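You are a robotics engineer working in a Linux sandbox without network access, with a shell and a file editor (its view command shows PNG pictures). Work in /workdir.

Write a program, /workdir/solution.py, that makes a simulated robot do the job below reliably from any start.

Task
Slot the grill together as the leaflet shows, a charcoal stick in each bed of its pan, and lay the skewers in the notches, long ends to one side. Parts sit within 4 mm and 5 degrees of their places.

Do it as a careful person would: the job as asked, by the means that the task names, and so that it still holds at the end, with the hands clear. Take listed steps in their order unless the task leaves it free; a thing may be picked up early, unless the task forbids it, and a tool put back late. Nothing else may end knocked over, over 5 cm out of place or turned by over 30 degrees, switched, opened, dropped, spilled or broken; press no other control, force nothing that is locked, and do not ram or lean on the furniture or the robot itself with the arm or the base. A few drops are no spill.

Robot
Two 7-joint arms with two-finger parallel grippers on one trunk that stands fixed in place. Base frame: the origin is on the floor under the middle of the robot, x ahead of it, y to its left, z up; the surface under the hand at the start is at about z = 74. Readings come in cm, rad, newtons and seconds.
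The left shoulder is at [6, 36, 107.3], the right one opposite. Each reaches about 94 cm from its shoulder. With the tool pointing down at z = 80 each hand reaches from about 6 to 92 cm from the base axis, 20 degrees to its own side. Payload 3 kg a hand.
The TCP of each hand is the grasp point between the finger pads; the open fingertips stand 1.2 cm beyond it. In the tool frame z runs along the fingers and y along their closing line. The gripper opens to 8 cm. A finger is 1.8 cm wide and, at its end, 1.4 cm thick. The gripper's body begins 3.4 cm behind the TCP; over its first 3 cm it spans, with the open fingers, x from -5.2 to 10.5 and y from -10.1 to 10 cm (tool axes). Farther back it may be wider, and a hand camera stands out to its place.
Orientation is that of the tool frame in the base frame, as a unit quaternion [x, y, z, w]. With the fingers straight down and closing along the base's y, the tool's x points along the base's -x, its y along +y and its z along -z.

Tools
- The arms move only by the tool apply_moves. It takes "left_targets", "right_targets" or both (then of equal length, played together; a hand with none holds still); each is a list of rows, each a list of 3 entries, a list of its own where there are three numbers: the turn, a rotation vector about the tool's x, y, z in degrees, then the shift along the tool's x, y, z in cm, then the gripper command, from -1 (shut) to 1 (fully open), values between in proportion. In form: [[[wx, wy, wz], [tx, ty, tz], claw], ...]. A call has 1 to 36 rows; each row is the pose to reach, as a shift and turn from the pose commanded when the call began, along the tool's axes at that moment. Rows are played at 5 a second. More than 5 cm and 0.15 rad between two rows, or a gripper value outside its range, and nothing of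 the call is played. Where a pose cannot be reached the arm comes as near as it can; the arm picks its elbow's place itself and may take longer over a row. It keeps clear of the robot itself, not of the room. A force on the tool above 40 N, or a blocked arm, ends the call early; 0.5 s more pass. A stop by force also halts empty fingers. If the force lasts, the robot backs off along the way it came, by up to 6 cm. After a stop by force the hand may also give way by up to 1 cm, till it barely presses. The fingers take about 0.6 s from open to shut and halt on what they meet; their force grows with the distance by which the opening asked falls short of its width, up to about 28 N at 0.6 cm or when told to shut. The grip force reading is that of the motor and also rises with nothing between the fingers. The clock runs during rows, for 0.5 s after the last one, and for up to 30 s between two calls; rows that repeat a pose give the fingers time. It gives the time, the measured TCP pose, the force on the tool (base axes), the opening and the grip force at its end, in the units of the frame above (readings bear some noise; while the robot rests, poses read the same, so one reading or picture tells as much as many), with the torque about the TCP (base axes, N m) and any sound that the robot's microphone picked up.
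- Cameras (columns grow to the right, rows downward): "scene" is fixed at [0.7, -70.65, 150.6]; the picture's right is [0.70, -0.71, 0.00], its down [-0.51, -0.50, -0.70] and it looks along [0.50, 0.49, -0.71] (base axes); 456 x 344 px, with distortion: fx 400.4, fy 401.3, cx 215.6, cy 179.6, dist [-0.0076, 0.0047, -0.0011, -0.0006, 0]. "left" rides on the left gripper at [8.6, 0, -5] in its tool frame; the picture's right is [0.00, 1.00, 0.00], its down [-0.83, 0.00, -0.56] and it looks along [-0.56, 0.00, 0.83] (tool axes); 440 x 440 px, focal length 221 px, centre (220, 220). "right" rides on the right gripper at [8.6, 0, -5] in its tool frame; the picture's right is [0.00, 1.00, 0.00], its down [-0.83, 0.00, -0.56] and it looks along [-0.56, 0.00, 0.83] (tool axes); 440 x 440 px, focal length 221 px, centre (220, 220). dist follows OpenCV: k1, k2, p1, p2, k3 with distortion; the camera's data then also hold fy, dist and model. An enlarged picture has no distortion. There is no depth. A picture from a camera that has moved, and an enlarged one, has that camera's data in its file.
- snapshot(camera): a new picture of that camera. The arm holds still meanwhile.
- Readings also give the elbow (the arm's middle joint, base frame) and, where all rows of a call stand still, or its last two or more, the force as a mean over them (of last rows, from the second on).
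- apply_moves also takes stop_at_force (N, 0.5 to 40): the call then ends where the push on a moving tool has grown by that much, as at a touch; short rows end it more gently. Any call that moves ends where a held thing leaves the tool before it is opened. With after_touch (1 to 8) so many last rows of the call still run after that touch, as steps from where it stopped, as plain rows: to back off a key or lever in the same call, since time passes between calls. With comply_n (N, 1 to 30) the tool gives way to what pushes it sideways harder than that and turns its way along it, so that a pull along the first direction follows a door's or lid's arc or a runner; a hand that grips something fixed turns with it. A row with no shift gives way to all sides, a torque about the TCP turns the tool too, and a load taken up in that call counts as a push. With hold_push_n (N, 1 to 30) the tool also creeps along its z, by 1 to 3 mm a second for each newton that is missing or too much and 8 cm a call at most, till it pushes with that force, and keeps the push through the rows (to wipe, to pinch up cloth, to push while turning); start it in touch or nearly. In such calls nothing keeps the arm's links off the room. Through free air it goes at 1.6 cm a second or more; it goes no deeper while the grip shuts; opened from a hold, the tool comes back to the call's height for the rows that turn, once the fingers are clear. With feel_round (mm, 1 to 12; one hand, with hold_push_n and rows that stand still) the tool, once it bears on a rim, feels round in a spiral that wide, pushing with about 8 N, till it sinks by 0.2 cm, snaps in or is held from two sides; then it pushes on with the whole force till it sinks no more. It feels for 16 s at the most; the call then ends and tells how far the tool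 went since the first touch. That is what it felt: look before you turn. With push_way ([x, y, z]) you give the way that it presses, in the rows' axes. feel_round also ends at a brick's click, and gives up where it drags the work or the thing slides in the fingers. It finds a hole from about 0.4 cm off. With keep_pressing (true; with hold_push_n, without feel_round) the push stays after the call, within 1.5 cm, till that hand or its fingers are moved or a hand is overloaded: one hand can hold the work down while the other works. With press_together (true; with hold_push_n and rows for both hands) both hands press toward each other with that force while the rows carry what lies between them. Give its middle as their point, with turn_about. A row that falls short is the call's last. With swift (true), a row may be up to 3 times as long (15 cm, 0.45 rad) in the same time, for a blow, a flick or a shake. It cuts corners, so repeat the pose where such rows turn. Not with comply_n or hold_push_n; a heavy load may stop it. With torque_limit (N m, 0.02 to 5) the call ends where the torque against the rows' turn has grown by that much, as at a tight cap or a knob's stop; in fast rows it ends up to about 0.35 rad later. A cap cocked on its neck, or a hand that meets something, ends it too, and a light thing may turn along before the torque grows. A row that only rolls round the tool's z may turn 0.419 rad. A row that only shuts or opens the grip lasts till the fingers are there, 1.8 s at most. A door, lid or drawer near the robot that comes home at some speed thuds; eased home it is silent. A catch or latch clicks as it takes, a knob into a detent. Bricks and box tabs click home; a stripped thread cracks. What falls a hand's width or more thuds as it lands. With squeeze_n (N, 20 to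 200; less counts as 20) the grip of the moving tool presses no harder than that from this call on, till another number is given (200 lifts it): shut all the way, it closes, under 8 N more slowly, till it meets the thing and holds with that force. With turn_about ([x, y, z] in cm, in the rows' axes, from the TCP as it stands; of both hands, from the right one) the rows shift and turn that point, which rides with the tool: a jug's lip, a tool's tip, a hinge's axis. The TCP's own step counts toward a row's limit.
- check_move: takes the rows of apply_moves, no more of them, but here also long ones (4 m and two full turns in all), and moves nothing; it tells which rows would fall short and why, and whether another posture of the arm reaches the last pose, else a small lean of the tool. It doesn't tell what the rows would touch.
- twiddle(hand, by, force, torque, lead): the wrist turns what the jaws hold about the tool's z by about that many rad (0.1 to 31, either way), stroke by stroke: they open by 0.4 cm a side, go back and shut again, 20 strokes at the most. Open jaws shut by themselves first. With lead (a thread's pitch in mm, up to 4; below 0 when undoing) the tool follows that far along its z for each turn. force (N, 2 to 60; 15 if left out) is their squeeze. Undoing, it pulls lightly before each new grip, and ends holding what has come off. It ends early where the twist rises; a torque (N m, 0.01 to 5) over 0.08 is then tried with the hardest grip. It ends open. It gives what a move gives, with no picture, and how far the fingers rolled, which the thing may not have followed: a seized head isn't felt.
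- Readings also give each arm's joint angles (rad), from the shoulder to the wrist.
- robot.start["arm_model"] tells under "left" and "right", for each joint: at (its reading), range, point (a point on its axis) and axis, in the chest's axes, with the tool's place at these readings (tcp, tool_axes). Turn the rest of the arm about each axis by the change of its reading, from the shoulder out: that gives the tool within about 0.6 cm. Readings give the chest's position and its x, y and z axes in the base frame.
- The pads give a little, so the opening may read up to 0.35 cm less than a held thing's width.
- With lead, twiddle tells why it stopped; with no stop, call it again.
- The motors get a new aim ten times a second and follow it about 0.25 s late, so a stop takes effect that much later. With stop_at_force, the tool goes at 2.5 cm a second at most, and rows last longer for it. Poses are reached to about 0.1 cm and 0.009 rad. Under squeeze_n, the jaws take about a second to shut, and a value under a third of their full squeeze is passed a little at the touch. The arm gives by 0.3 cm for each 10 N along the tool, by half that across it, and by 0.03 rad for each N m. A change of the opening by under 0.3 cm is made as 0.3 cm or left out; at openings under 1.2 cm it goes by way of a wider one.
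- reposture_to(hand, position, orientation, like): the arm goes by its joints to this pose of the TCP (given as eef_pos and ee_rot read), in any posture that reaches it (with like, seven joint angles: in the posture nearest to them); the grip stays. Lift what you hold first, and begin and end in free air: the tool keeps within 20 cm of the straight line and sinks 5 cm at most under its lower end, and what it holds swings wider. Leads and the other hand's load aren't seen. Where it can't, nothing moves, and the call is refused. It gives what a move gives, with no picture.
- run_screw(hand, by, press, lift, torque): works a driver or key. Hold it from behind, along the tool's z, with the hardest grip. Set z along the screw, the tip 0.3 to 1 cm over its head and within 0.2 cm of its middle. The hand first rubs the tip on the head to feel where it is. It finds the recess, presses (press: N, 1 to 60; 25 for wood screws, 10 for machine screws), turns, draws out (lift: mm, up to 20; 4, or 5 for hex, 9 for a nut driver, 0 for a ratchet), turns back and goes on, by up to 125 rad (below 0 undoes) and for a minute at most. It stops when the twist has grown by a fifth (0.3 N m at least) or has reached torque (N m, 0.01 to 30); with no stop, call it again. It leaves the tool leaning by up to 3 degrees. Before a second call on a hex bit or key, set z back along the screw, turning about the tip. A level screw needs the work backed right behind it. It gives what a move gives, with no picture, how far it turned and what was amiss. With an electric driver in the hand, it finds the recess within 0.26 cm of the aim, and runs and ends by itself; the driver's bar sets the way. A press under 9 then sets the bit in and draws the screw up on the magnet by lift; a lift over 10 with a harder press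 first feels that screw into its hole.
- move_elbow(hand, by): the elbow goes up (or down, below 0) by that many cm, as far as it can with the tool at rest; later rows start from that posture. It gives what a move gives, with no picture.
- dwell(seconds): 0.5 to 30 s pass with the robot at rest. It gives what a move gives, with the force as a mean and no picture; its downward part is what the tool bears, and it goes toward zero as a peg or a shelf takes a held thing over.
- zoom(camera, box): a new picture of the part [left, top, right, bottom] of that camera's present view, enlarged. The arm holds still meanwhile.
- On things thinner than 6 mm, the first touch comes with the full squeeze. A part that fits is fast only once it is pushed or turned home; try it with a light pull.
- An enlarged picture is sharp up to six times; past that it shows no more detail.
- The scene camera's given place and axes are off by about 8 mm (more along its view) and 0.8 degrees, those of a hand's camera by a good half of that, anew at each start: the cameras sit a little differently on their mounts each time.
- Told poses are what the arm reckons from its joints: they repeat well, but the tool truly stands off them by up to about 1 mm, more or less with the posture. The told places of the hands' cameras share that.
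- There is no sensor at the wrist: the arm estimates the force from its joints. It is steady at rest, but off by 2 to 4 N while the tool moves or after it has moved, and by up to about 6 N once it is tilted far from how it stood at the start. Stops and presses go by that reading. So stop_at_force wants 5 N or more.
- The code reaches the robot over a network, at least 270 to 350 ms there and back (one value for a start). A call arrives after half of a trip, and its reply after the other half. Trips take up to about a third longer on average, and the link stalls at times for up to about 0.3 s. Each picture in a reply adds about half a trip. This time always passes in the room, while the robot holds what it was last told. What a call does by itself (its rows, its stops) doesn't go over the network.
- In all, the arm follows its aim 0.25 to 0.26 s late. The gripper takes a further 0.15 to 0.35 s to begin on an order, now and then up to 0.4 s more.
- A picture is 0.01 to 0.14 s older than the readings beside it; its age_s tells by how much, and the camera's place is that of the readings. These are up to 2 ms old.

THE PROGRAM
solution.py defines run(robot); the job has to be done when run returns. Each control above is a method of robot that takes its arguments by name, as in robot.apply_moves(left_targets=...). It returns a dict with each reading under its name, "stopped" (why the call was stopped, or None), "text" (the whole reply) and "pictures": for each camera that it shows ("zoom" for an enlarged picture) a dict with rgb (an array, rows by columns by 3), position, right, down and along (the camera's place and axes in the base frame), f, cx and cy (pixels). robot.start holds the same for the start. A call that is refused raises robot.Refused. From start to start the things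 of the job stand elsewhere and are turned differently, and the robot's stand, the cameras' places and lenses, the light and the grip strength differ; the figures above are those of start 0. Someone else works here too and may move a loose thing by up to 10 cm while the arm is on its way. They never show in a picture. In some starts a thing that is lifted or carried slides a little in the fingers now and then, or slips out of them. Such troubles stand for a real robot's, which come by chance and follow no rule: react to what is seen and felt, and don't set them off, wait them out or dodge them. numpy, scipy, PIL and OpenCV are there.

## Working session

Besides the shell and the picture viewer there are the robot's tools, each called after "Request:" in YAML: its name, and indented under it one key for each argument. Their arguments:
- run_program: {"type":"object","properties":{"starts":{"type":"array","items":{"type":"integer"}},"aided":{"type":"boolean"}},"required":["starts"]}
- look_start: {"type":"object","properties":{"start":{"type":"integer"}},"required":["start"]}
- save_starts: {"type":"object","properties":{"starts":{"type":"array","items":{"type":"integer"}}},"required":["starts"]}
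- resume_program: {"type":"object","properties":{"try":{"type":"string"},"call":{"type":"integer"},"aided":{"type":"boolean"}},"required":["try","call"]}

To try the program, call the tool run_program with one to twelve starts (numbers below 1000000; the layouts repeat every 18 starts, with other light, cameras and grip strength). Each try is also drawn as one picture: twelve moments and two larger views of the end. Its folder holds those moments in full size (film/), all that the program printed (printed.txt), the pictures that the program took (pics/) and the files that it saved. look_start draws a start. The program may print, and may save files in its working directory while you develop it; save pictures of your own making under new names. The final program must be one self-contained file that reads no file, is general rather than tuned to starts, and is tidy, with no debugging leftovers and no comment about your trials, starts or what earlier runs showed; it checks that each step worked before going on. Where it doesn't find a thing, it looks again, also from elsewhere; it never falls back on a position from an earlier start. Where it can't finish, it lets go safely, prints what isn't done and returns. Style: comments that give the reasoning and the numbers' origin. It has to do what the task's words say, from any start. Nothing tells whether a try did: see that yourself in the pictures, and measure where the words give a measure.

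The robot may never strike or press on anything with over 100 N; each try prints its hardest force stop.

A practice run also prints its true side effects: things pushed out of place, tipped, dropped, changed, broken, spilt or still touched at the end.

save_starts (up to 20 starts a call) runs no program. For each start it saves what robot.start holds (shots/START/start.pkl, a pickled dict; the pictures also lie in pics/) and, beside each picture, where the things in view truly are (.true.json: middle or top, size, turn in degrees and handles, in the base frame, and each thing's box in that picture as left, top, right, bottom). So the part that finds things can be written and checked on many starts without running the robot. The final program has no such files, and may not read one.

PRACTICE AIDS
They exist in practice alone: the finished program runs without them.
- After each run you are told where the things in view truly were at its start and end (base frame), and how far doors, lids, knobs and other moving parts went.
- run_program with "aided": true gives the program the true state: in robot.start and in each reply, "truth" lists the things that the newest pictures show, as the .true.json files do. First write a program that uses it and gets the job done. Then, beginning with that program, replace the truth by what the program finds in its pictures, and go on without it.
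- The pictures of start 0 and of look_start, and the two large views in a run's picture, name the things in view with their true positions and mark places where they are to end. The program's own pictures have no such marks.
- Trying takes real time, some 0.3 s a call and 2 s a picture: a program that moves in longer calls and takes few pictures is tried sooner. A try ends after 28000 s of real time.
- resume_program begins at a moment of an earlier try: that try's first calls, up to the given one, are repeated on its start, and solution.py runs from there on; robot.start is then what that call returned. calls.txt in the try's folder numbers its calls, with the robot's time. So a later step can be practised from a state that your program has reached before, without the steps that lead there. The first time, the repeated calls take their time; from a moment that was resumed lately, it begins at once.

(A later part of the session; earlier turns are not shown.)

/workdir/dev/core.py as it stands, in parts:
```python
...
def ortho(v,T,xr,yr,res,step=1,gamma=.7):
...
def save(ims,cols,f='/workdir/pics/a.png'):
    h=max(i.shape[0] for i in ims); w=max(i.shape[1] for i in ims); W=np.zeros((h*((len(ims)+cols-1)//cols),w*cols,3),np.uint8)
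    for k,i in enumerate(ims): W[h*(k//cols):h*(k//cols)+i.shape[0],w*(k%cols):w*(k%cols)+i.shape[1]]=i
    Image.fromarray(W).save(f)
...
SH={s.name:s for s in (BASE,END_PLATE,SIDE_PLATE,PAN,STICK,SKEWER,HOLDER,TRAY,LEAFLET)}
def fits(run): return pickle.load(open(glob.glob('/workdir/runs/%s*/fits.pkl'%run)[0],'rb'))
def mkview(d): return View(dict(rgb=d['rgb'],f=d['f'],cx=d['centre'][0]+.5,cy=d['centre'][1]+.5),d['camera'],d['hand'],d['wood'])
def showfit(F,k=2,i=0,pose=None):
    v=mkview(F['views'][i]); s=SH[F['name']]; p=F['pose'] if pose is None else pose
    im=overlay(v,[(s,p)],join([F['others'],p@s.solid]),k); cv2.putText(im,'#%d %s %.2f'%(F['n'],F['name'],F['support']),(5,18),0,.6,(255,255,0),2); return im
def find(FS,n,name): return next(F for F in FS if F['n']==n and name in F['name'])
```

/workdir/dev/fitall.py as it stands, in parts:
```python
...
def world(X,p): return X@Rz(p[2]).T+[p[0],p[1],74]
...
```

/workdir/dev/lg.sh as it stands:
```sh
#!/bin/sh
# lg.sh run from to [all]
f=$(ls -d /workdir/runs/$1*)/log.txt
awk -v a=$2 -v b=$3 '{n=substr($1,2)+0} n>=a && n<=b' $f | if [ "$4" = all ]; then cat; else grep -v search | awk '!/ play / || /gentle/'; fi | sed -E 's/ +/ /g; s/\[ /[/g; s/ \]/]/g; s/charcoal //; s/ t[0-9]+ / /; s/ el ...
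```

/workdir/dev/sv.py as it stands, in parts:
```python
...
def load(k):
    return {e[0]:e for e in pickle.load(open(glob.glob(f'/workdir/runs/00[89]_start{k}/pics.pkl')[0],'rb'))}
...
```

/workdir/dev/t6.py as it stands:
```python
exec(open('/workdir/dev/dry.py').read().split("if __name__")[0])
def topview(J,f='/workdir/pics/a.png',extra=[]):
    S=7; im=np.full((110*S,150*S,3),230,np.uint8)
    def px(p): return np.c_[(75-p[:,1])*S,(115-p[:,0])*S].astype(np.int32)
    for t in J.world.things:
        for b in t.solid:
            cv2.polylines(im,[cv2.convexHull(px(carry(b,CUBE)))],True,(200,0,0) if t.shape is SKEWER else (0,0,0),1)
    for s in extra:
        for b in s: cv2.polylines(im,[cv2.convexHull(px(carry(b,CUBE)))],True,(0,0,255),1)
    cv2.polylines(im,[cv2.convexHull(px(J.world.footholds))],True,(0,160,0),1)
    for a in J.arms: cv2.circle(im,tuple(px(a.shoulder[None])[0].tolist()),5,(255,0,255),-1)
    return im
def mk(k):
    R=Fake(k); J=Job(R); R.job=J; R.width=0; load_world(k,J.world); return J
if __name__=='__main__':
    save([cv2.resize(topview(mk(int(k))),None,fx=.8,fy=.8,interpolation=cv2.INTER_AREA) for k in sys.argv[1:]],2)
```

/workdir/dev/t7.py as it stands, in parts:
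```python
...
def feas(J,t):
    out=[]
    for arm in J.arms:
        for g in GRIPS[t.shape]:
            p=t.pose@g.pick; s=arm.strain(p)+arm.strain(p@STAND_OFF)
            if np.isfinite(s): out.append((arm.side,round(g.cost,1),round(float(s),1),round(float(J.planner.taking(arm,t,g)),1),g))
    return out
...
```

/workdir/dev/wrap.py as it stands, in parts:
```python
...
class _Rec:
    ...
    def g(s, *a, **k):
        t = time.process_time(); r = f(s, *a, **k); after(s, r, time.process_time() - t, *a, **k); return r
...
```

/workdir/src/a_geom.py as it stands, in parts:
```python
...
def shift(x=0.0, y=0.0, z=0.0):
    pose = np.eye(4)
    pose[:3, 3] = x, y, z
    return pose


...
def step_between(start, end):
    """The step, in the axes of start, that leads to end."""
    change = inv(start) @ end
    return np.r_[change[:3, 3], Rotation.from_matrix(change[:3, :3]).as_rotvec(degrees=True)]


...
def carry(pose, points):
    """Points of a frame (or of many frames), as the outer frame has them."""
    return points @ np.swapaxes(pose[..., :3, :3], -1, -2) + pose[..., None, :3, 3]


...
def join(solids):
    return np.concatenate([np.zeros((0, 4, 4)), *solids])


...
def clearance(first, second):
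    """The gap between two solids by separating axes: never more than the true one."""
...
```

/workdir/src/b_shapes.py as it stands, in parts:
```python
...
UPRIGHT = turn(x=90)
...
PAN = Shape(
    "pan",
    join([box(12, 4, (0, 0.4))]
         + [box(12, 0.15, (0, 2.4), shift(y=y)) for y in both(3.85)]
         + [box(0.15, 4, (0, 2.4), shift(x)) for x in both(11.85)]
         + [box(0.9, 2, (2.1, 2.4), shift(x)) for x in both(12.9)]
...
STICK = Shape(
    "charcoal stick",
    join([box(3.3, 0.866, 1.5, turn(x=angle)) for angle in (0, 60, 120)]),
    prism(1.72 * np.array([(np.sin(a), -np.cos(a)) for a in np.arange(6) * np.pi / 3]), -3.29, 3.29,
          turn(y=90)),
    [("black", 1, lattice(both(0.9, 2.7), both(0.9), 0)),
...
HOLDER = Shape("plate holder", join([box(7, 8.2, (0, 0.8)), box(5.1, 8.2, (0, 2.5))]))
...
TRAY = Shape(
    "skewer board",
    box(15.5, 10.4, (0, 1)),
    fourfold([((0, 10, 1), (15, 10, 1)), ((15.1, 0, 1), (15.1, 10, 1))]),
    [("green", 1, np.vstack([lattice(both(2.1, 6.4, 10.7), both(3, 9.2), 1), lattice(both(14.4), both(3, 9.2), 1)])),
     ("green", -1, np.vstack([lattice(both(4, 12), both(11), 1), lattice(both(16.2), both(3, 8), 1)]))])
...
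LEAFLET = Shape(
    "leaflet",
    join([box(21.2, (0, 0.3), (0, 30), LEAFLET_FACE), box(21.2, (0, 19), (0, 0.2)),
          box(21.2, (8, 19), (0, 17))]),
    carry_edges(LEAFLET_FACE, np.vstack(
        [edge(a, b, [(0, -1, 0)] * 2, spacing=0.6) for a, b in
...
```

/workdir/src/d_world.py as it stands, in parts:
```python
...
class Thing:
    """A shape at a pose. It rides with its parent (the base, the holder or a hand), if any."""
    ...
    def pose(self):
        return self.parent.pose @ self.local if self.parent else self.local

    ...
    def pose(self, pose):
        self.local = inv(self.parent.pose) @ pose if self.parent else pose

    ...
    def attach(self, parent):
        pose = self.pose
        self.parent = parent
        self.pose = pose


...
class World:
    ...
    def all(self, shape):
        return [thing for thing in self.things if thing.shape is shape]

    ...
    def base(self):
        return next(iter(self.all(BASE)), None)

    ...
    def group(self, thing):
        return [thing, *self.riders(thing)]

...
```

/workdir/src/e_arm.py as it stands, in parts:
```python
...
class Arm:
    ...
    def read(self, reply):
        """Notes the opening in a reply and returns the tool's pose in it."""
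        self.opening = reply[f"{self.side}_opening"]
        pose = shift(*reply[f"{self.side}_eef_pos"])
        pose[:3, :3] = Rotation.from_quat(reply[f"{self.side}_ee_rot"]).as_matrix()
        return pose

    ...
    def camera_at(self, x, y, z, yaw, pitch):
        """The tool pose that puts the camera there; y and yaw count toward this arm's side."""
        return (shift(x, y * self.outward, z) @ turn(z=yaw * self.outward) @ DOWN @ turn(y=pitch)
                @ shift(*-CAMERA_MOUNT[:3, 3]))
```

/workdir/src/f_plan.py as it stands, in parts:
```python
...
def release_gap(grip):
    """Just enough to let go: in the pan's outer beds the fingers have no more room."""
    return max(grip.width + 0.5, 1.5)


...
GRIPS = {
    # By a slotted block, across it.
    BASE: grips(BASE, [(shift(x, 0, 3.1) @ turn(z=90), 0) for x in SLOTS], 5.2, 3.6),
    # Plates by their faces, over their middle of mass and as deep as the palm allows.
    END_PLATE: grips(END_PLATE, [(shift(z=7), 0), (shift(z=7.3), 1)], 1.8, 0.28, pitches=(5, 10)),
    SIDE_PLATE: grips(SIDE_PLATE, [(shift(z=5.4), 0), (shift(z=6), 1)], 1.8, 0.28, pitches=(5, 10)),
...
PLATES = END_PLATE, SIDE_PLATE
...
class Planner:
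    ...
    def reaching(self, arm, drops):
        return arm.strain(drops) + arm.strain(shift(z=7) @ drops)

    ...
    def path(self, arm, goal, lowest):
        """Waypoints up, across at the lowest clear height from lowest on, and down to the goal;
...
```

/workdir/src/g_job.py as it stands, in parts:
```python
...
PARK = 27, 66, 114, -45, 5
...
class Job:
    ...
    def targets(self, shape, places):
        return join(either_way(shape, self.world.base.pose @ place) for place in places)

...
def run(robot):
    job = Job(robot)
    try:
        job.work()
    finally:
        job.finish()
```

```bash
cd /workdir; cat > dev/st.py <<'EOF'
exec(open('/workdir/dev/t7.py').read().rsplit("if __name__=='__main__':",1)[0])
def state(run,n):
    """A Job with the world as the run had it at call n."""
    k=int(run.split('start')[1])%18; J=mk(k); FS=fits(run); F=[f for f in FS if f['n']<=n][-1]
    J.world.things=[Thing(SH[a],p) for a,p in F['things']]; base=J.world.base; holder=J.world.all(HOLDER)[0]
    for t in J.world.things:
        loc=inv(base.pose)@t.pose
        if t is not base and t.shape not in (TRAY,LEAFLET,HOLDER) and abs(loc[0,3])<15 and abs(loc[1,3])<7 and 1<loc[2,3]<14.5: t.attach(base)
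        elif t.shape in PLATES: t.attach(holder)
    for a in J.arms: a.pose=a.camera_at(*PARK)
    return J
EOF
cat > /tmp/v.py <<'EOF'
exec(open('/workdir/dev/st.py').read())
J=state('016_start3',186); print([(s.name,len(p),len(t)) for s,p,t in J.state()])
s,p,th=list(J.state())[2]; t=th[0]; F=feas(J,t); print(t.pose[:3,3],len(F),[f[:4] for f in sorted(F,key=lambda f:sum(f[1:4]))[:3]])
T=J.targets(s,p); print(T[:,:3,3]); pan=J.world.all(PAN)[0]; print(pan.local[:3,3])
arm=J.arms[0]; g=GRIPS[STICK][0]
for drop in T@g.hold:
    solid=arm.solid(drop @ np.array([shift(z=-b) for b in (0,2,4,6,8)]),release_gap(g),False)
    print(J.planner.reaching(arm,drop),[(x.shape.name,round(float(clearance(solid,x.solid)),2)) for x in J.world.group(J.world.base) if clearance(solid,x.solid)<.5])
EOF
python /tmp/v.py; dev/lg.sh 016_start3 100 168 | grep -E "fit (pan|stick)"
```

```text
[('end plate', 0, 0), ('pan', 0, 0), ('charcoal stick', 1, 1), ('side plate', 2, 2), ('skewer', 7, 7)]
[64.64 55.88 75.49] 726 [('left', 0.0, 0.0, 0.0), ('left', 0.0, 0.0, 0.0), ('left', 1.0, 0.0, 0.0)]
[[62.67 12.25 82.33]
 [62.67 12.25 82.33]]
[-0.04  0.04  6.47]
0.0 [('pan', 0.03)]
0.0 [('pan', 0.03)]
#105 fit pan 1 [62.74 3.78 87.46] y89.3 step [0.01 -0.02 0 -0.31 -0.19 -0.] sup 0.85 err [0.03 -0.02 -0.14]
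#108 fit pan 1 [62.61 3.75 80.45] y89.4 step [0 0 0 0.12 0.03 0.09] sup 0.83 err [0.01 0.05 -0.15]
#111 fit pan 1 [62.63 3.74 80.37] y89.3 step [-0.01 -0.03 -0.08 0.05 0.39 -0.1] sup 0.92 err [0.04 0.04 -0.13]
#115 fit stick 1 [81.22 19.04 75.49] y-125.9 step [0.01 0.12 -0.01 0. 0.01 0.01] sup 1.00 err [-0.08 0.04 -0.01]
#122 fit pan 1 [62.63 3.77 80.38] y89.3 step [-0.02 -0.02 0.03 -0.04 -0.18 0.1] sup 0.90 err [0.04 0.07 -0.12]
#122 fit stick 1 [62.57 -4.75 86.19] y179.8 step [0.05 -0.01 -0.05 -0.07 -0.34 0.04] sup 0.89 err [-0.03 0.05 -0.11]
#125 fit stick 1 [62.61 -4.53 82.46] y179.3 step [-0.04 0.01 0.02 -0.01 0.2 0.09] sup 0.84 err [0.01 0.07 -0.04]
#128 fit stick 1 [62.63 -4.51 82.38] y179.0 step [-0.02 -0.02 -0.08 0.09 -0.33 -0.38] sup 0.94 err [0.03 0.09 -0.02]
#135 fit stick 1 [42.98 25.06 75.49] y23.8 step [-0.04 0. -0.01 0 0.01 0.16] sup 1.00 err [-0.12 0.06 -0.01]
#143 fit pan 1 [62.57 3.74 80.46] y89.3 step [-0.01 0.02 0.01 0.17 0. -0.03] sup 0.85 err [-0.02 0.04 -0.04]
#143 fit stick 1 [62.64 1.08 86.44] y-0.1 step [0.09 0.01 -0.05 -0.04 -0.1 0.23] sup 0.88 err [0.04 -0.02 -0.06]
#146 fit stick 1 [62.32 1. 82.53] y-1.0 step [-0.22 0 0.09 0.02 0.22 0.08] sup 0.72 err [-0.28 0. 0.03]
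#146 fit stick 1 [62.27 1. 82.54] y-1.0 step [-0.28 -0.01 0.1 0.15 -0.01 0.11] sup 0.73 err [-0.33 0. 0.04]
#149 fit stick 1 [62.49 0.98 82.33] y-1.1 step [0.16 -0.02 -0.2 0.07 -0.6 -0.08] sup 0.91 err [-0.11 -0.02 -0.07]
#156 fit stick 1 [78.02 6. 75.49] y-120.2 step [0.01 0.02 -0.01 0 -0.01 -0.08] sup 1.00 err [-0.08 0. -0.01]
#163 fit pan 1 [62.62 3.77 80.41] y89.2 step [0 0. 0.01 -0.1 0.06 -0.09] sup 0.92 err [0.03 0.07 -0.09]
#163 fit stick 1 [62.72 6.54 86.3] y179.5 step [-0.04 0. -0.12 0.01 -0.04 0.03] sup 0.96 err [0.02 0.04 -0.1]
#166 fit stick 1 [62.57 6.58 82.33] y179.0 step [0.03 0 0.02 0 -0.19 0.] sup 0.90 err [-0.03 -0.02 -0.07]
```

```bash
cd /workdir; cat > dev/slides.py <<'EOF'
exec(open('/workdir/dev/core.py').read())
for run in sys.argv[1:]:
  for d in sorted(glob.glob('/workdir/runs/%s*'%run)):
    if not os.path.exists(d+'/fits.pkl'): continue
    FS=pickle.load(open(d+'/fits.pkl','rb')); out=[]; n=0
    for F in FS:
        if abs(F['spread'][1]-0.06)<1e-6 and abs(F['spread'][0]-.5)<1e-6:
            n+=1; st=step_between(F['guess'],F['pose'])
            if norm(st[:3])>.3 or norm(st[3:])>2 or F['support']<.7: out.append('  #%d %s %s %.2f'%(F['n'],F['name'][-5:],st.round(1),F['support']))
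    print(d[-11:],n); print('\n'.join(out))
EOF
python dev/slides.py 012 016 | sed -E 's/ +/ /g; s/-0\. /0 /g' | grep -v '^$'; grep -h REPLY runs/016*/log.txt | grep -v "changed by as much" | cut -c1-170 | head -20
```

```text
012_start10 15
 #39 kewer [ 0.3 0 -0.4 -0.1 -1.6 -0.1] 0.86
012_start12 33
/012_start2 7
/012_start3 11
/016_start1 41
 #246 kewer [ 0.3 0.1 -0.4 0.2 -1.5 -0.3] 0.83
 #265 kewer [ 0.1 0. -0.4 0.1 -1.4 -0.1] 0.88
 #283 kewer [ 0.4 0. -0.5 -0.1 -1.5 -0.1] 0.86
 #301 kewer [ 0.4 0. -0.7 -0.1 -1.7 0 ] 0.82
 #315 kewer [ 0.4 0.1 -0.3 0. -0.6 -0.3] 0.79
 #329 kewer [ 0.4 0. -0.3 -0.1 -0.4 -0.1] 0.81
 #343 kewer [ 0.4 0.1 -0.3 -0.1 -0.9 -0.3] 0.80
 #357 kewer [ 0.4 0. -0.6 -0.1 -2.2 0 ] 0.82
 #375 kewer [ 0.4 0. -0.6 0. -1.7 0 ] 0.84
 #393 kewer [ 0.2 0. -0.4 -0.1 -1. 0 ] 0.85
 #411 kewer [ 0.2 0. -0.4 0.2 -1.1 -0.2] 0.80
016_start15 2
 #39 stick [ 1.3 0.1 0.6 0.1 -0.1 -0.5] 0.19
 #59 stick [ 1.2 0.1 0.6 0.1 -0.1 -0.3] 0.19
016_start17 40
 #37 base [ 0.1 -0.1 -0.2 0.5 -2.1 -0.2] 0.81
 #41 base [ 0.2 0 -1.7 -0.7 -4.2 0.1] 0.86
 #297 kewer [ 0.2 0. -0.5 -0.5 -1.6 0.3] 0.74
 #313 kewer [ 0.2 0. -0.4 -0.3 -0.8 0.3] 0.63
 #329 kewer [0 0.1 -0.3 -0.1 -0.7 -0.8] 0.67
 #346 kewer [ 0.1 0 -0.4 -0.2 -1.3 -0.2] 0.81
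 #364 kewer [ 0.3 0.1 -0.7 0.1 -1.6 -0.2] 0.68
 #381 kewer [-0.2 0 -0.4 0 1.7 -0.1] 0.68
 #397 kewer [-0.3 0 -0.5 0.4 1.9 0.1] 0.66
 #415 kewer [-0.1 0. -0.3 0. -1.1 0.1] 0.70
 #433 kewer [-0.1 0 -0.3 -0.2 -1.3 0.1] 0.89
/016_start3 13
/016_start6 20
 #84 plate [ 0. 0. -1.2 -0.5 -0.2 -0.1] 0.82
 #199 stick [0 0 -0.3 0.1 -3.6 0.2] 0.95
 #273 stick [ 0. 0. 0.4 0 1.2 -0.2] 0.52
 #277 stick [ 0.3 0. 0.2 -0.1 0.4 -0.2] 0.50
 #297 stick [ 0.2 0. 0.2 0 0.7 -0.2] 0.45
/016_start9 6
 #36 base [ 0.5 -0.1 -2.2 -0.3 -8.6 0.2] 0.73
 #40 base [ 0.2 0 -1.4 -0.4 -3.7 0 ] 0.96
#65 t182    REPLY None ['left hand out of reach, approached as far as the arm can: row 4 (row 4: the arm is stretched; short by 0.8 cm and 0.0 rad)']
#70 t189    REPLY None ['left hand out of reach, approached as far as the arm can: row 2 (row 2: the arm is stretched; short by 0.5 cm and 0.0 rad)']
#74 t194    REPLY None ['left hand out of reach, approached as far as the arm can: row 2 (row 2: the arm is stretched; short by 0.5 cm and 0.0 rad)']
#78 t199    REPLY None ['left hand out of reach, approached as far as the arm can: row 2 (row 2: the arm is stretched; short by 0.6 cm and 0.0 rad)']
#151 t381    REPLY stopped in row 10 (right hand): the held thing left the tool; the commanded pose is now the measured one ['heard: thud']
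```

```bash
cd /workdir; dev/lg.sh 016_start1 296 335 | cut -c1-140; dev/lg.sh 016_start6 72 92 | cut -c1-140
```

```text
#297 fit base 1 [66.6 2.85 74.01] y-173.1 step [-0.04 -0.05 0.01 -0.03 0.05 0.07] sup 0.66 err [0 0.05 0.01]
#297 fit base 1 [66.62 2.87 74.] y-173.1 step [-0.06 -0.06 0 -0.14 0.19 0.09] sup 0.68 err [0.01 0.06 -0.]
#297 fit skewer 1 [76.77 3.87 91.48] y-83.1 step [0.17 0.03 -0.54 -0.46 -1.64 0.26] sup 0.74 err [0.15 -0.06 -0.27]
#297 fit skewer 1 [76.78 3.87 91.47] y-83.1 step [0.17 0.03 -0.55 -0.46 -1.69 0.26] sup 0.73 err [0.15 -0.06 -0.27]
#299 play r 12 [77.39 -2.06 88.45] y96.6 off 0.07 0.1 op 0.7 F [1.3, -0.1, 0.9]
#300 fit skewer 1 [76.74 4.01 87.75] y-83.1 step [0.15 0.01 -0.01 -0.15 0.22 -0.05] sup 0.72 err [0.12 -0.12 -0.26]
#300 fit skewer 1 [76.73 4.02 87.77] y-83.1 step [0.14 0. 0.02 -0.15 0.32 -0.03] sup 0.70 err [0.11 -0.11 -0.24]
#303 fit skewer 1 [76.74 4.17 87.79] y-83.3 step [-0.16 0.02 0.04 0. 0.93 -0.17] sup 0.97 err [0.11 -0.06 0.13]
#303 PLAN right skewer cost 2.1 from [55.46 -40.41 76.07] y-90.9 to [73.34 3.66 87.66] y-83.1 grip [-6.3 0. -0.4 0. 0. 0.] 0.2s
#306 fit skewer 1 [55.53 -40.45 76.23] y-91.1 step [0.03 0.07 0.18 0. 0.86 -0.13] sup 0.86 err [0.07 0. 0.09]
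#308 play r 17 [55.41 -46.75 76.54] y88.9 off 0.05 0.5 op 2.6 F [0.6, 0.1, 2.1]
#313 fit base 1 [66.66 2.76 73.83] y-173.4 step [-0.05 0.1 -0.17 -0.03 0.01 -0.31] sup 0.56 err [0.06 -0.04 -0.17]
#313 fit base 1 [66.69 2.78 73.83] y-173.4 step [-0.08 0.08 -0.17 0.11 0.3 -0.28] sup 0.49 err [0.08 -0.02 -0.17]
#313 fit skewer 1 [73.54 3.42 92.21] y-82.9 step [0.21 0.01 -0.38 -0.28 -0.84 0.32] sup 0.63 err [0.12 -0.11 -0.06]
#313 fit skewer 1 [73.53 3.44 92.18] y-82.9 step [0.19 0.01 -0.42 -0.28 -0.93 0.37] sup 0.64 err [0.12 -0.08 -0.09]
#315 play r 14 [74.07 -2.54 88.19] y96.2 off 0.14 0.1 op 0.73 F [-0.4, 1.0, 2.1]
#316 fit skewer 1 [73.44 3.52 87.54] y-83.5 step [-0.01 0.01 -0.01 0.06 -1.45 -0.17] sup 0.75 err [0.1 -0.01 0.01]
#316 fit skewer 1 [73.44 3.52 87.53] y-83.5 step [-0.02 0.01 -0.02 0.06 -1.75 -0.2] sup 0.72 err [0.09 -0.01 0.02]
#319 fit skewer 1 [73.35 3.57 87.75] y-83.3 step [-0.06 -0.08 0.21 0. 2.02 0.2] sup 0.88 err [0.02 0.05 0.11]
#319 PLAN right skewer cost 2.7 from [72.63 -40.74 76.05] y-91.1 to [70.04 3.14 87.47] y-83.4 grip [-6.3 0. -0.4 0. 0. 0.] 0.2s
#322 fit skewer 1 [72.69 -40.79 76.23] y-91.0 step [0.05 0.06 0.18 0 0.67 0.07] sup 0.85 err [4.33 -0.04 0.1]
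#324 play r 18 [72.57 -47.1 76.56] y89.0 off 0.14 0.1 op 2.63 F [0.3, 0.2, 1.8]
#329 fit base 1 [66.71 2.83 73.83] y-173.6 step [-0.06 -0.06 -0.17 0.03 0.07 -0.14] sup 0.59 err [0.11 0.03 -0.17]
#329 fit base 1 [66.73 2.71 73.77] y-173.1 step [-0.06 0.06 -0.23 0.11 0.3 0.31] sup 0.60 err [0.11 -0.09 -0.23]
#329 fit skewer 1 [70.05 3.2 91.82] y-84.0 step [-0.04 0.05 -0.26 -0.14 -0.72 -0.76] sup 0.67 err [-3.32 -0.33 4.26]
#329 fit skewer 1 [70.06 3.11 91.85] y-83.2 step [0.05 0.05 -0.23 -0.14 -0.79 0.] sup 0.70 err [-3.27 -0.41 4.3]
#331 play r 13 [70.81 -3.09 88.09] y97.2 off 0.06 0.2 op 0.7 F [0.4, -0.5, 2.2]
#332 fit skewer 1 [70.14 3.07 87.65] y-83.3 step [0.25 -0.01 0.03 -0.07 0.94 0.32] sup 0.79 err [-3.2 -0.46 -0.]
#335 fit skewer 1 [69.99 3.24 87.88] y-83.3 step [-0.2 -0.13 0.22 0. 0.44 -0.03] sup 0.86 err [-3.35 -0.28 0.2]
#335 PLAN left skewer cost 0.0 from [69.99 3.24 87.88] y-83.3 to [70.07 3.21 87.47] y-83.6 grip [-6.3 0. -0.4 0. 0. 0.] 0.1s
#74 fit end plate 1 [61.62 10.2 74.73] y-4.0 step [-0.01 0.12 0.01 0.51 0 -1.56] sup 0.72 err [-0.09 -0.15 -0.07]
#74 fit end plate 1 [61.59 10.28 74.74] y-4.0 step [-0.05 0.19 0.01 0.92 0 -1.59] sup 0.81 err [-0.12 -0.11 -0.06]
#76 play l 18 [61.61 10.13 81.73] y-4.0 off 0.07 0.4 op 1.84 F [-0.8, -1.5, 1.4]
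#83 fit base 1 [70.39 -10.06 74.02] y-118.9 step [0.05 -0.09 0.02 0 0 -0.13] sup 0.86 err [-0.11 -0.06 0.02]
#84 fit base 1 [70.47 -10.05 74.06] y-118.8 step [-0.05 0.07 0.06 0.02 0. 0.13] sup 0.93 err [-0.03 -0.05 0.06]
#84 fit end plate 1 [76.5 0.86 78.95] y-28.7 step [0. 0.02 -1.21 -0.48 -0.2 -0.08] sup 0.82 err [-0.09 -0.01 -1.25]
#86 play l 11 [76.41 0.79 83.86] y-28.8 off 0.07 0.1 op 0.28 F [-1.9, 0.8, -2.4]
#87 fit base 1 [70.46 -10.06 74.08] y-118.8 step [-0.04 0.06 0.08 0.01 -0.01 0.11] sup 0.95 err [-0.04 -0.06 0.08]
#87 fit end plate 1 [76.4 0.92 75.77] y-28.9 step [-0.04 0.01 0.12 -0.15 -0.09 0.01] sup 0.88 err [-0.1 0.03 -1.03]
#91 fit base 1 [70.47 -10.04 74.07] y-118.8 step [-0.06 0.06 0.07 0.01 -0.03 0.11] sup 0.86 err [-0.03 -0.04 0.07]
#91 fit end plate 2 [76.4 0.98 75.58] y-30.8 step [-0.03 0.06 -0.19 1.34 -0.05 -1.97] sup 0.85 err [-0.16 -0.1 -0.02]
#91 PLAN right pan cost 0.1 from [48.86 -13.66 73.8] y-94.1 to [70.39 -10.06 80.52] y-118.9 grip [0. -3.85 -2.5 0 0 -180.] 1.8sawk: warning: command line argument `/workdir/runs/016_start1' is a directory: skipped
awk: warning: command line argument `/workdir/runs/016_start15' is a directory: skipped
```

```bash
cd /workdir; sed -i 's#f=$(ls -d /workdir/runs/$1\*)/log.txt#f=/workdir/runs/$1/log.txt#' dev/lg.sh; sed -i "s#glob.glob('/workdir/runs/%s\*/fits.pkl'%run)\[0\]#'/workdir/runs/%s/fits.pkl'%run#" dev/core.py; cat dev/par.py | head -30; cat > /tmp/v.py <<'EOF'
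exec(open('/workdir/dev/core.py').read())
def terr(F,pose):
    mid=carry(pose,np.array([[3.15,0,0]]))[0]; c=[np.array(t['middle']) for t in F['truth'] if t['name']=='pork skewer']
    e=mid-min(c,key=lambda x:norm(x-mid)); return e@pose[:3,:3]
for run in ('012_start12','016_start1','016_start17'):
    rows={}; last=None
    for F in fits(run):
        if F['name']=='skewer' and len(F['views'])==1 and F['spread'][0]<.6:
            kind={.4:'lying',.5:'hand',.3:'set'}[round(F['spread'][0],1)]
            if kind=='hand': kind+='2' if last=='hand1' else '1'
            last=kind
            e=terr(F,F['pose'])
            if norm(e)<1: rows.setdefault(kind,[]).append(np.r_[terr(F,F['guess']),e,np.degrees(F['pose'][2,0])])
    for k,v in rows.items(): print(run,k,len(v),np.mean(v,0),np.std(v,0))
A=fits('016_start6'); B=fits('016_start1')
save([cv2.resize(x,(660,660),interpolation=cv2.INTER_AREA) for x in (showfit(find(A,84,'end')),showfit(find(A,87,'end')),showfit(find(B,301,'skew')))],3)
EOF
python /tmp/v.py
```

```text
exec(open('/workdir/dev/core.py').read())
def parfit(make,p,names,cases,prior=(.1,.1,.1,.15,.15,.5),pp=.2,its=8):
    """cases: [view, pose0, solid]; make(p)->edges (same count for all p)"""
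    p=np.array(p,float); p0=p.copy(); n=len(p); poses=[c[1] for c in cases]; prior=np.array(prior)
    for it in range(its):
        E=make(p); dE=[make(p+.001*e) for e in np.eye(n)]; rows=[]; 
        for i,(v,q0,sol) in enumerate(cases):
            q=poses[i]; ids=v.visible_edges(q,np.c_[E,np.arange(len(E))],sol(q),2000)[:,-1].astype(int)
            if len(ids)<10: continue
            c,r=v.contrast_across(q,E[ids],4); o,f=nearest_peaks(c)
            px=v.project(carry(q,E[ids,:3])); ac=unit(v.project(carry(q,E[ids,:3]+.01*E[ids,3:6]))-px)[:,::-1]*[-1,1]
            A=np.zeros((len(ids),n+6*len(cases))); A[:,:n]=np.array([((v.project(carry(q,d[ids,:3]))-px)*ac).sum(1)/.001 for d in dE]).T; A[:,n+6*i:n+6*i+6]=r
            rows.append((A[f],o[f]))
        A=np.vstack([r[0] for r in rows]); y=np.concatenate([r[1] for r in rows]); s=np.zeros(A.shape[1])
        P=np.r_[np.broadcast_to(pp,n),np.tile(prior,len(cases))]**-2.; g=np.r_[p-p0,np.concatenate([step_between(c[1],q) for c,q in zip(cases,poses)])]
        for _ in range(6):
            w=.2/(.5+(y-A@s)**2); s=np.linalg.solve(A.T@(A*w[:,None])+np.diag(P),A.T@(w*y)-P*g)
        p+=s[:n]; poses=[q@steps_to_poses(s[n+6*i:n+6*i+6]) for i,q in enumerate(poses)]
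    print(dict(zip(names.split(),p.round(2).tolist())),'inl %.2f'%np.mean(abs(y-A@s)<1))
    return p,poses
MID={"base": (0, 0, 2), "end plate": (0, 0, 5), "side plate": (0, 0, 3.8), "pan": (0, 0, 1.2), "charcoal stick": (0, 0, 0), "skewer": (3.15, 0, 0)}
TN={"base": "grill base", "end plate": "grill end plate", "side plate": "notched side plate", "pan": "charcoal pan", "charcoal stick": "charcoal stick", "skewer": "pork skewer"}
def terr(F,q=None):
    q=F['pose'] if q is None else q; m=(q@shift(*MID[F['name']]))[:3,3]
    c=[np.array(t['centre']) for t in F['truth'] if t['name']==TN[F['name']]]
    return m-min(c,key=lambda c:norm(c-m)) if c else np.full(3,9.)Traceback (most recent call last):
  File "/tmp/v.py", line 12, in <module>
    e=terr(F,F['pose'])
  File "/tmp/v.py", line 3, in terr
    mid=carry(pose,np.array([[3.15,0,0]]))[0]; c=[np.array(t['middle']) for t in F['truth'] if t['name']=='pork skewer']
                                                           ~^^^^^^^^^^
KeyError: 'middle'
```

View /workdir/pics/a.png

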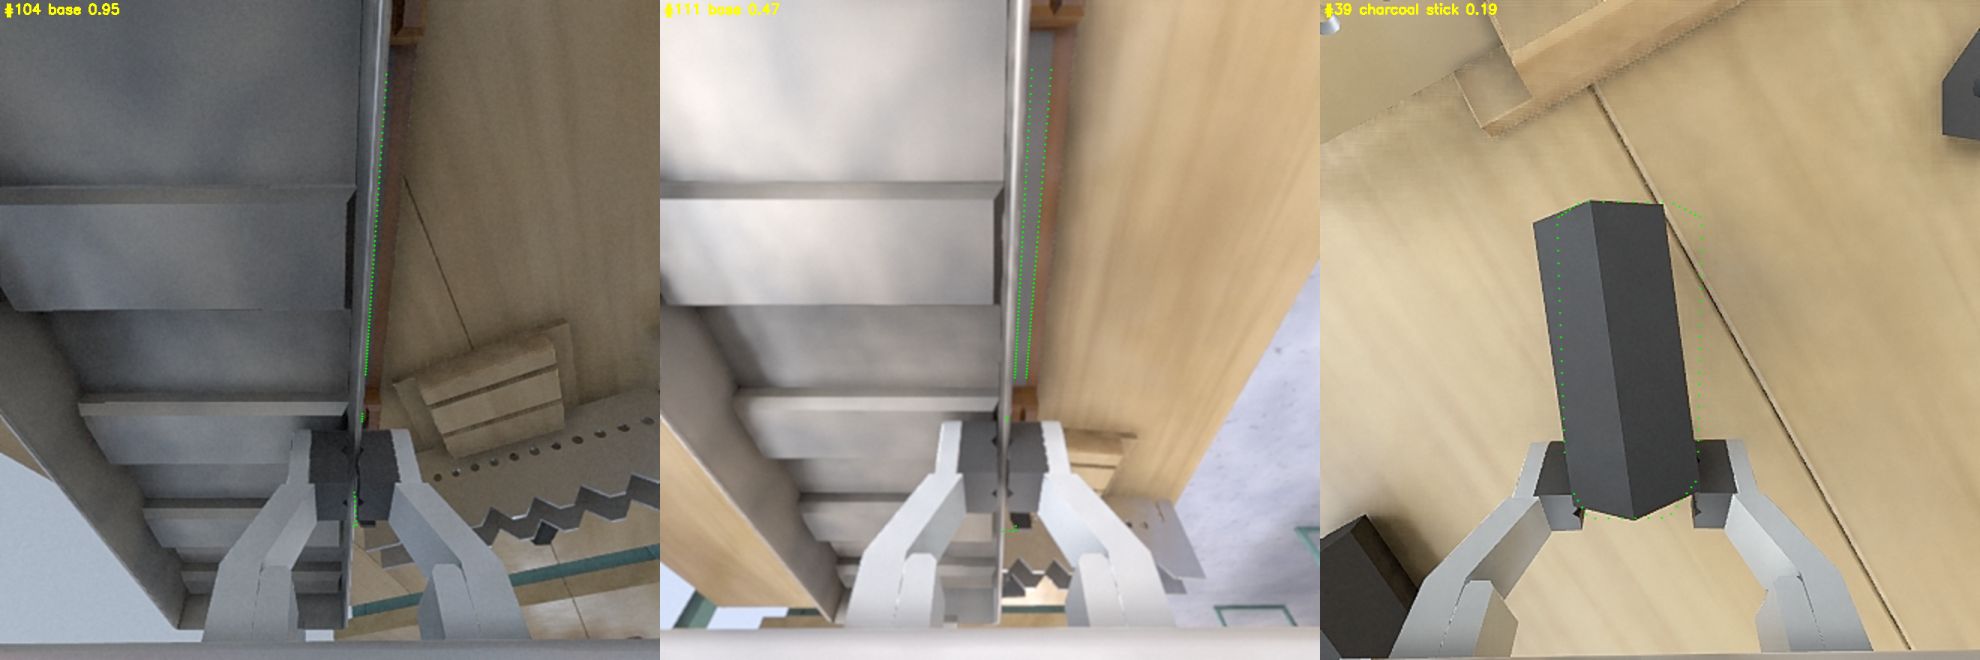

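```bash
cd /workdir; sed -i "s/t\['middle'\]/t['centre']/; s/(660,660)/(560,560)/" /tmp/v.py; python /tmp/v.py
```

```text
012_start12 lying 6 [-0.03  0.09  0.08  0.04  0.07 -0.01 -0.59] [0.04 0.17 0.11 0.03 0.09 0.03 0.46]
012_start12 hand1 6 [-0.02  0.04  0.13  0.11  0.05  0.01  0.44] [0.03 0.03 0.12 0.09 0.03 0.11 0.5 ]
012_start12 hand2 6 [ 0.11  0.04 -0.01  0.12  0.04 -0.08  0.09] [0.1  0.04 0.08 0.13 0.04 0.08 0.28]
012_start12 set 6 [ 0.12  0.06 -0.01  0.01  0.   -0.01 -0.23] [0.13 0.04 0.09 0.05 0.02 0.05 0.18]
016_start1 lying 10 [ 0.03 -0.02 -0.06  0.   -0.01 -0.04 -0.03] [0.08 0.04 0.04 0.04 0.05 0.09 0.42]
016_start1 hand1 10 [-0.06 -0.07  0.05  0.26 -0.04 -0.32  1.46] [0.05 0.04 0.13 0.08 0.04 0.12 0.44]
016_start1 hand2 10 [ 0.27 -0.04 -0.32  0.35 -0.04 -0.34  0.04] [0.11 0.03 0.1  0.12 0.03 0.11 0.19]
016_start1 set 10 [ 0.35 -0.18  0.23  0.03 -0.06 -0.05 -0.11] [0.13 0.06 0.09 0.04 0.04 0.09 0.38]
016_start17 lying 8 [-0.03  0.04 -0.05 -0.    0.06  0.05 -0.24] [0.05 0.04 0.   0.04 0.03 0.05 0.83]
016_start17 hand1 7 [ 0.01  0.05  0.14  0.03  0.06 -0.3   0.34] [0.08 0.04 0.1  0.18 0.07 0.17 1.37]
016_start17 hand2 6 [ 0.02  0.06 -0.31  0.04  0.06 -0.28  0.3 ] [0.18 0.05 0.17 0.2  0.05 0.18 0.64]
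016_start17 set 6 [ 0.04  0.09  0.07  0.02  0.05  0.08 -0.22] [0.24 0.07 0.08 0.05 0.03 0.09 0.91]
```

View /workdir/pics/a.png

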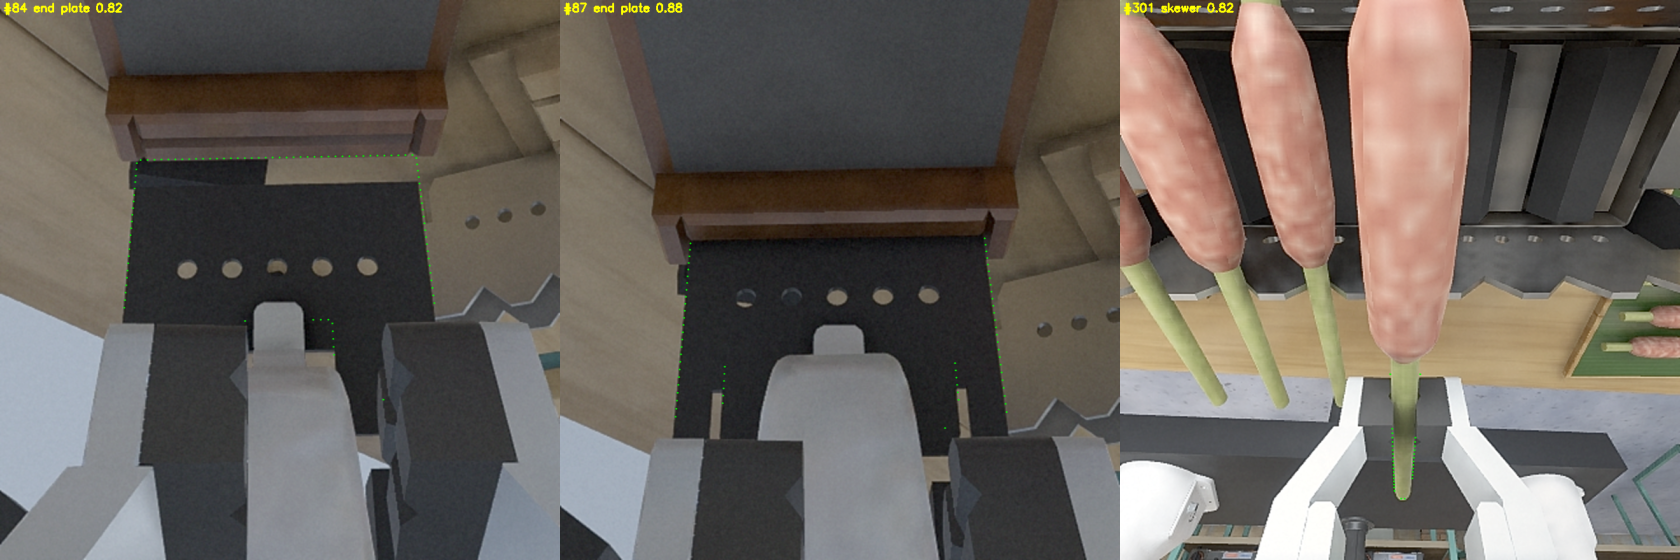

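```bash
cd /workdir; cat > /tmp/v.py <<'EOF'
exec(open('/workdir/dev/par.py').read())
ims=[]
for run,name,xr,yr,res in (('016_start1','end plate',(-6.5,6.5),(-.5,5.5),.0125),('016_start1','side plate',(-15,15),(-.5,8),.0175),('016_start17','side plate',(-15,15),(-.5,8),.0175)):
    F=next(F for F in fits(run) if F['name']==name and abs(F['spread'][0]-.5)<1e-6); v=mkview(F['views'][0]); q=F['pose']
    s=np.sign((inv(q)@np.r_[v.eye,1])[1]); print(F['n'],terr(F),s)
    ims.append(ortho(v,q@shift(y=.15*s)@UPRIGHT,xr,yr,res))
save(ims,1)
EOF
python /tmp/v.py
```

```text
62 [-0.02 -0.02 -0.1 ] 1.0
201 [ 0.02  0.09 -0.01] -1.0
254 [-0.04  0.01 -0.28] -1.0
```

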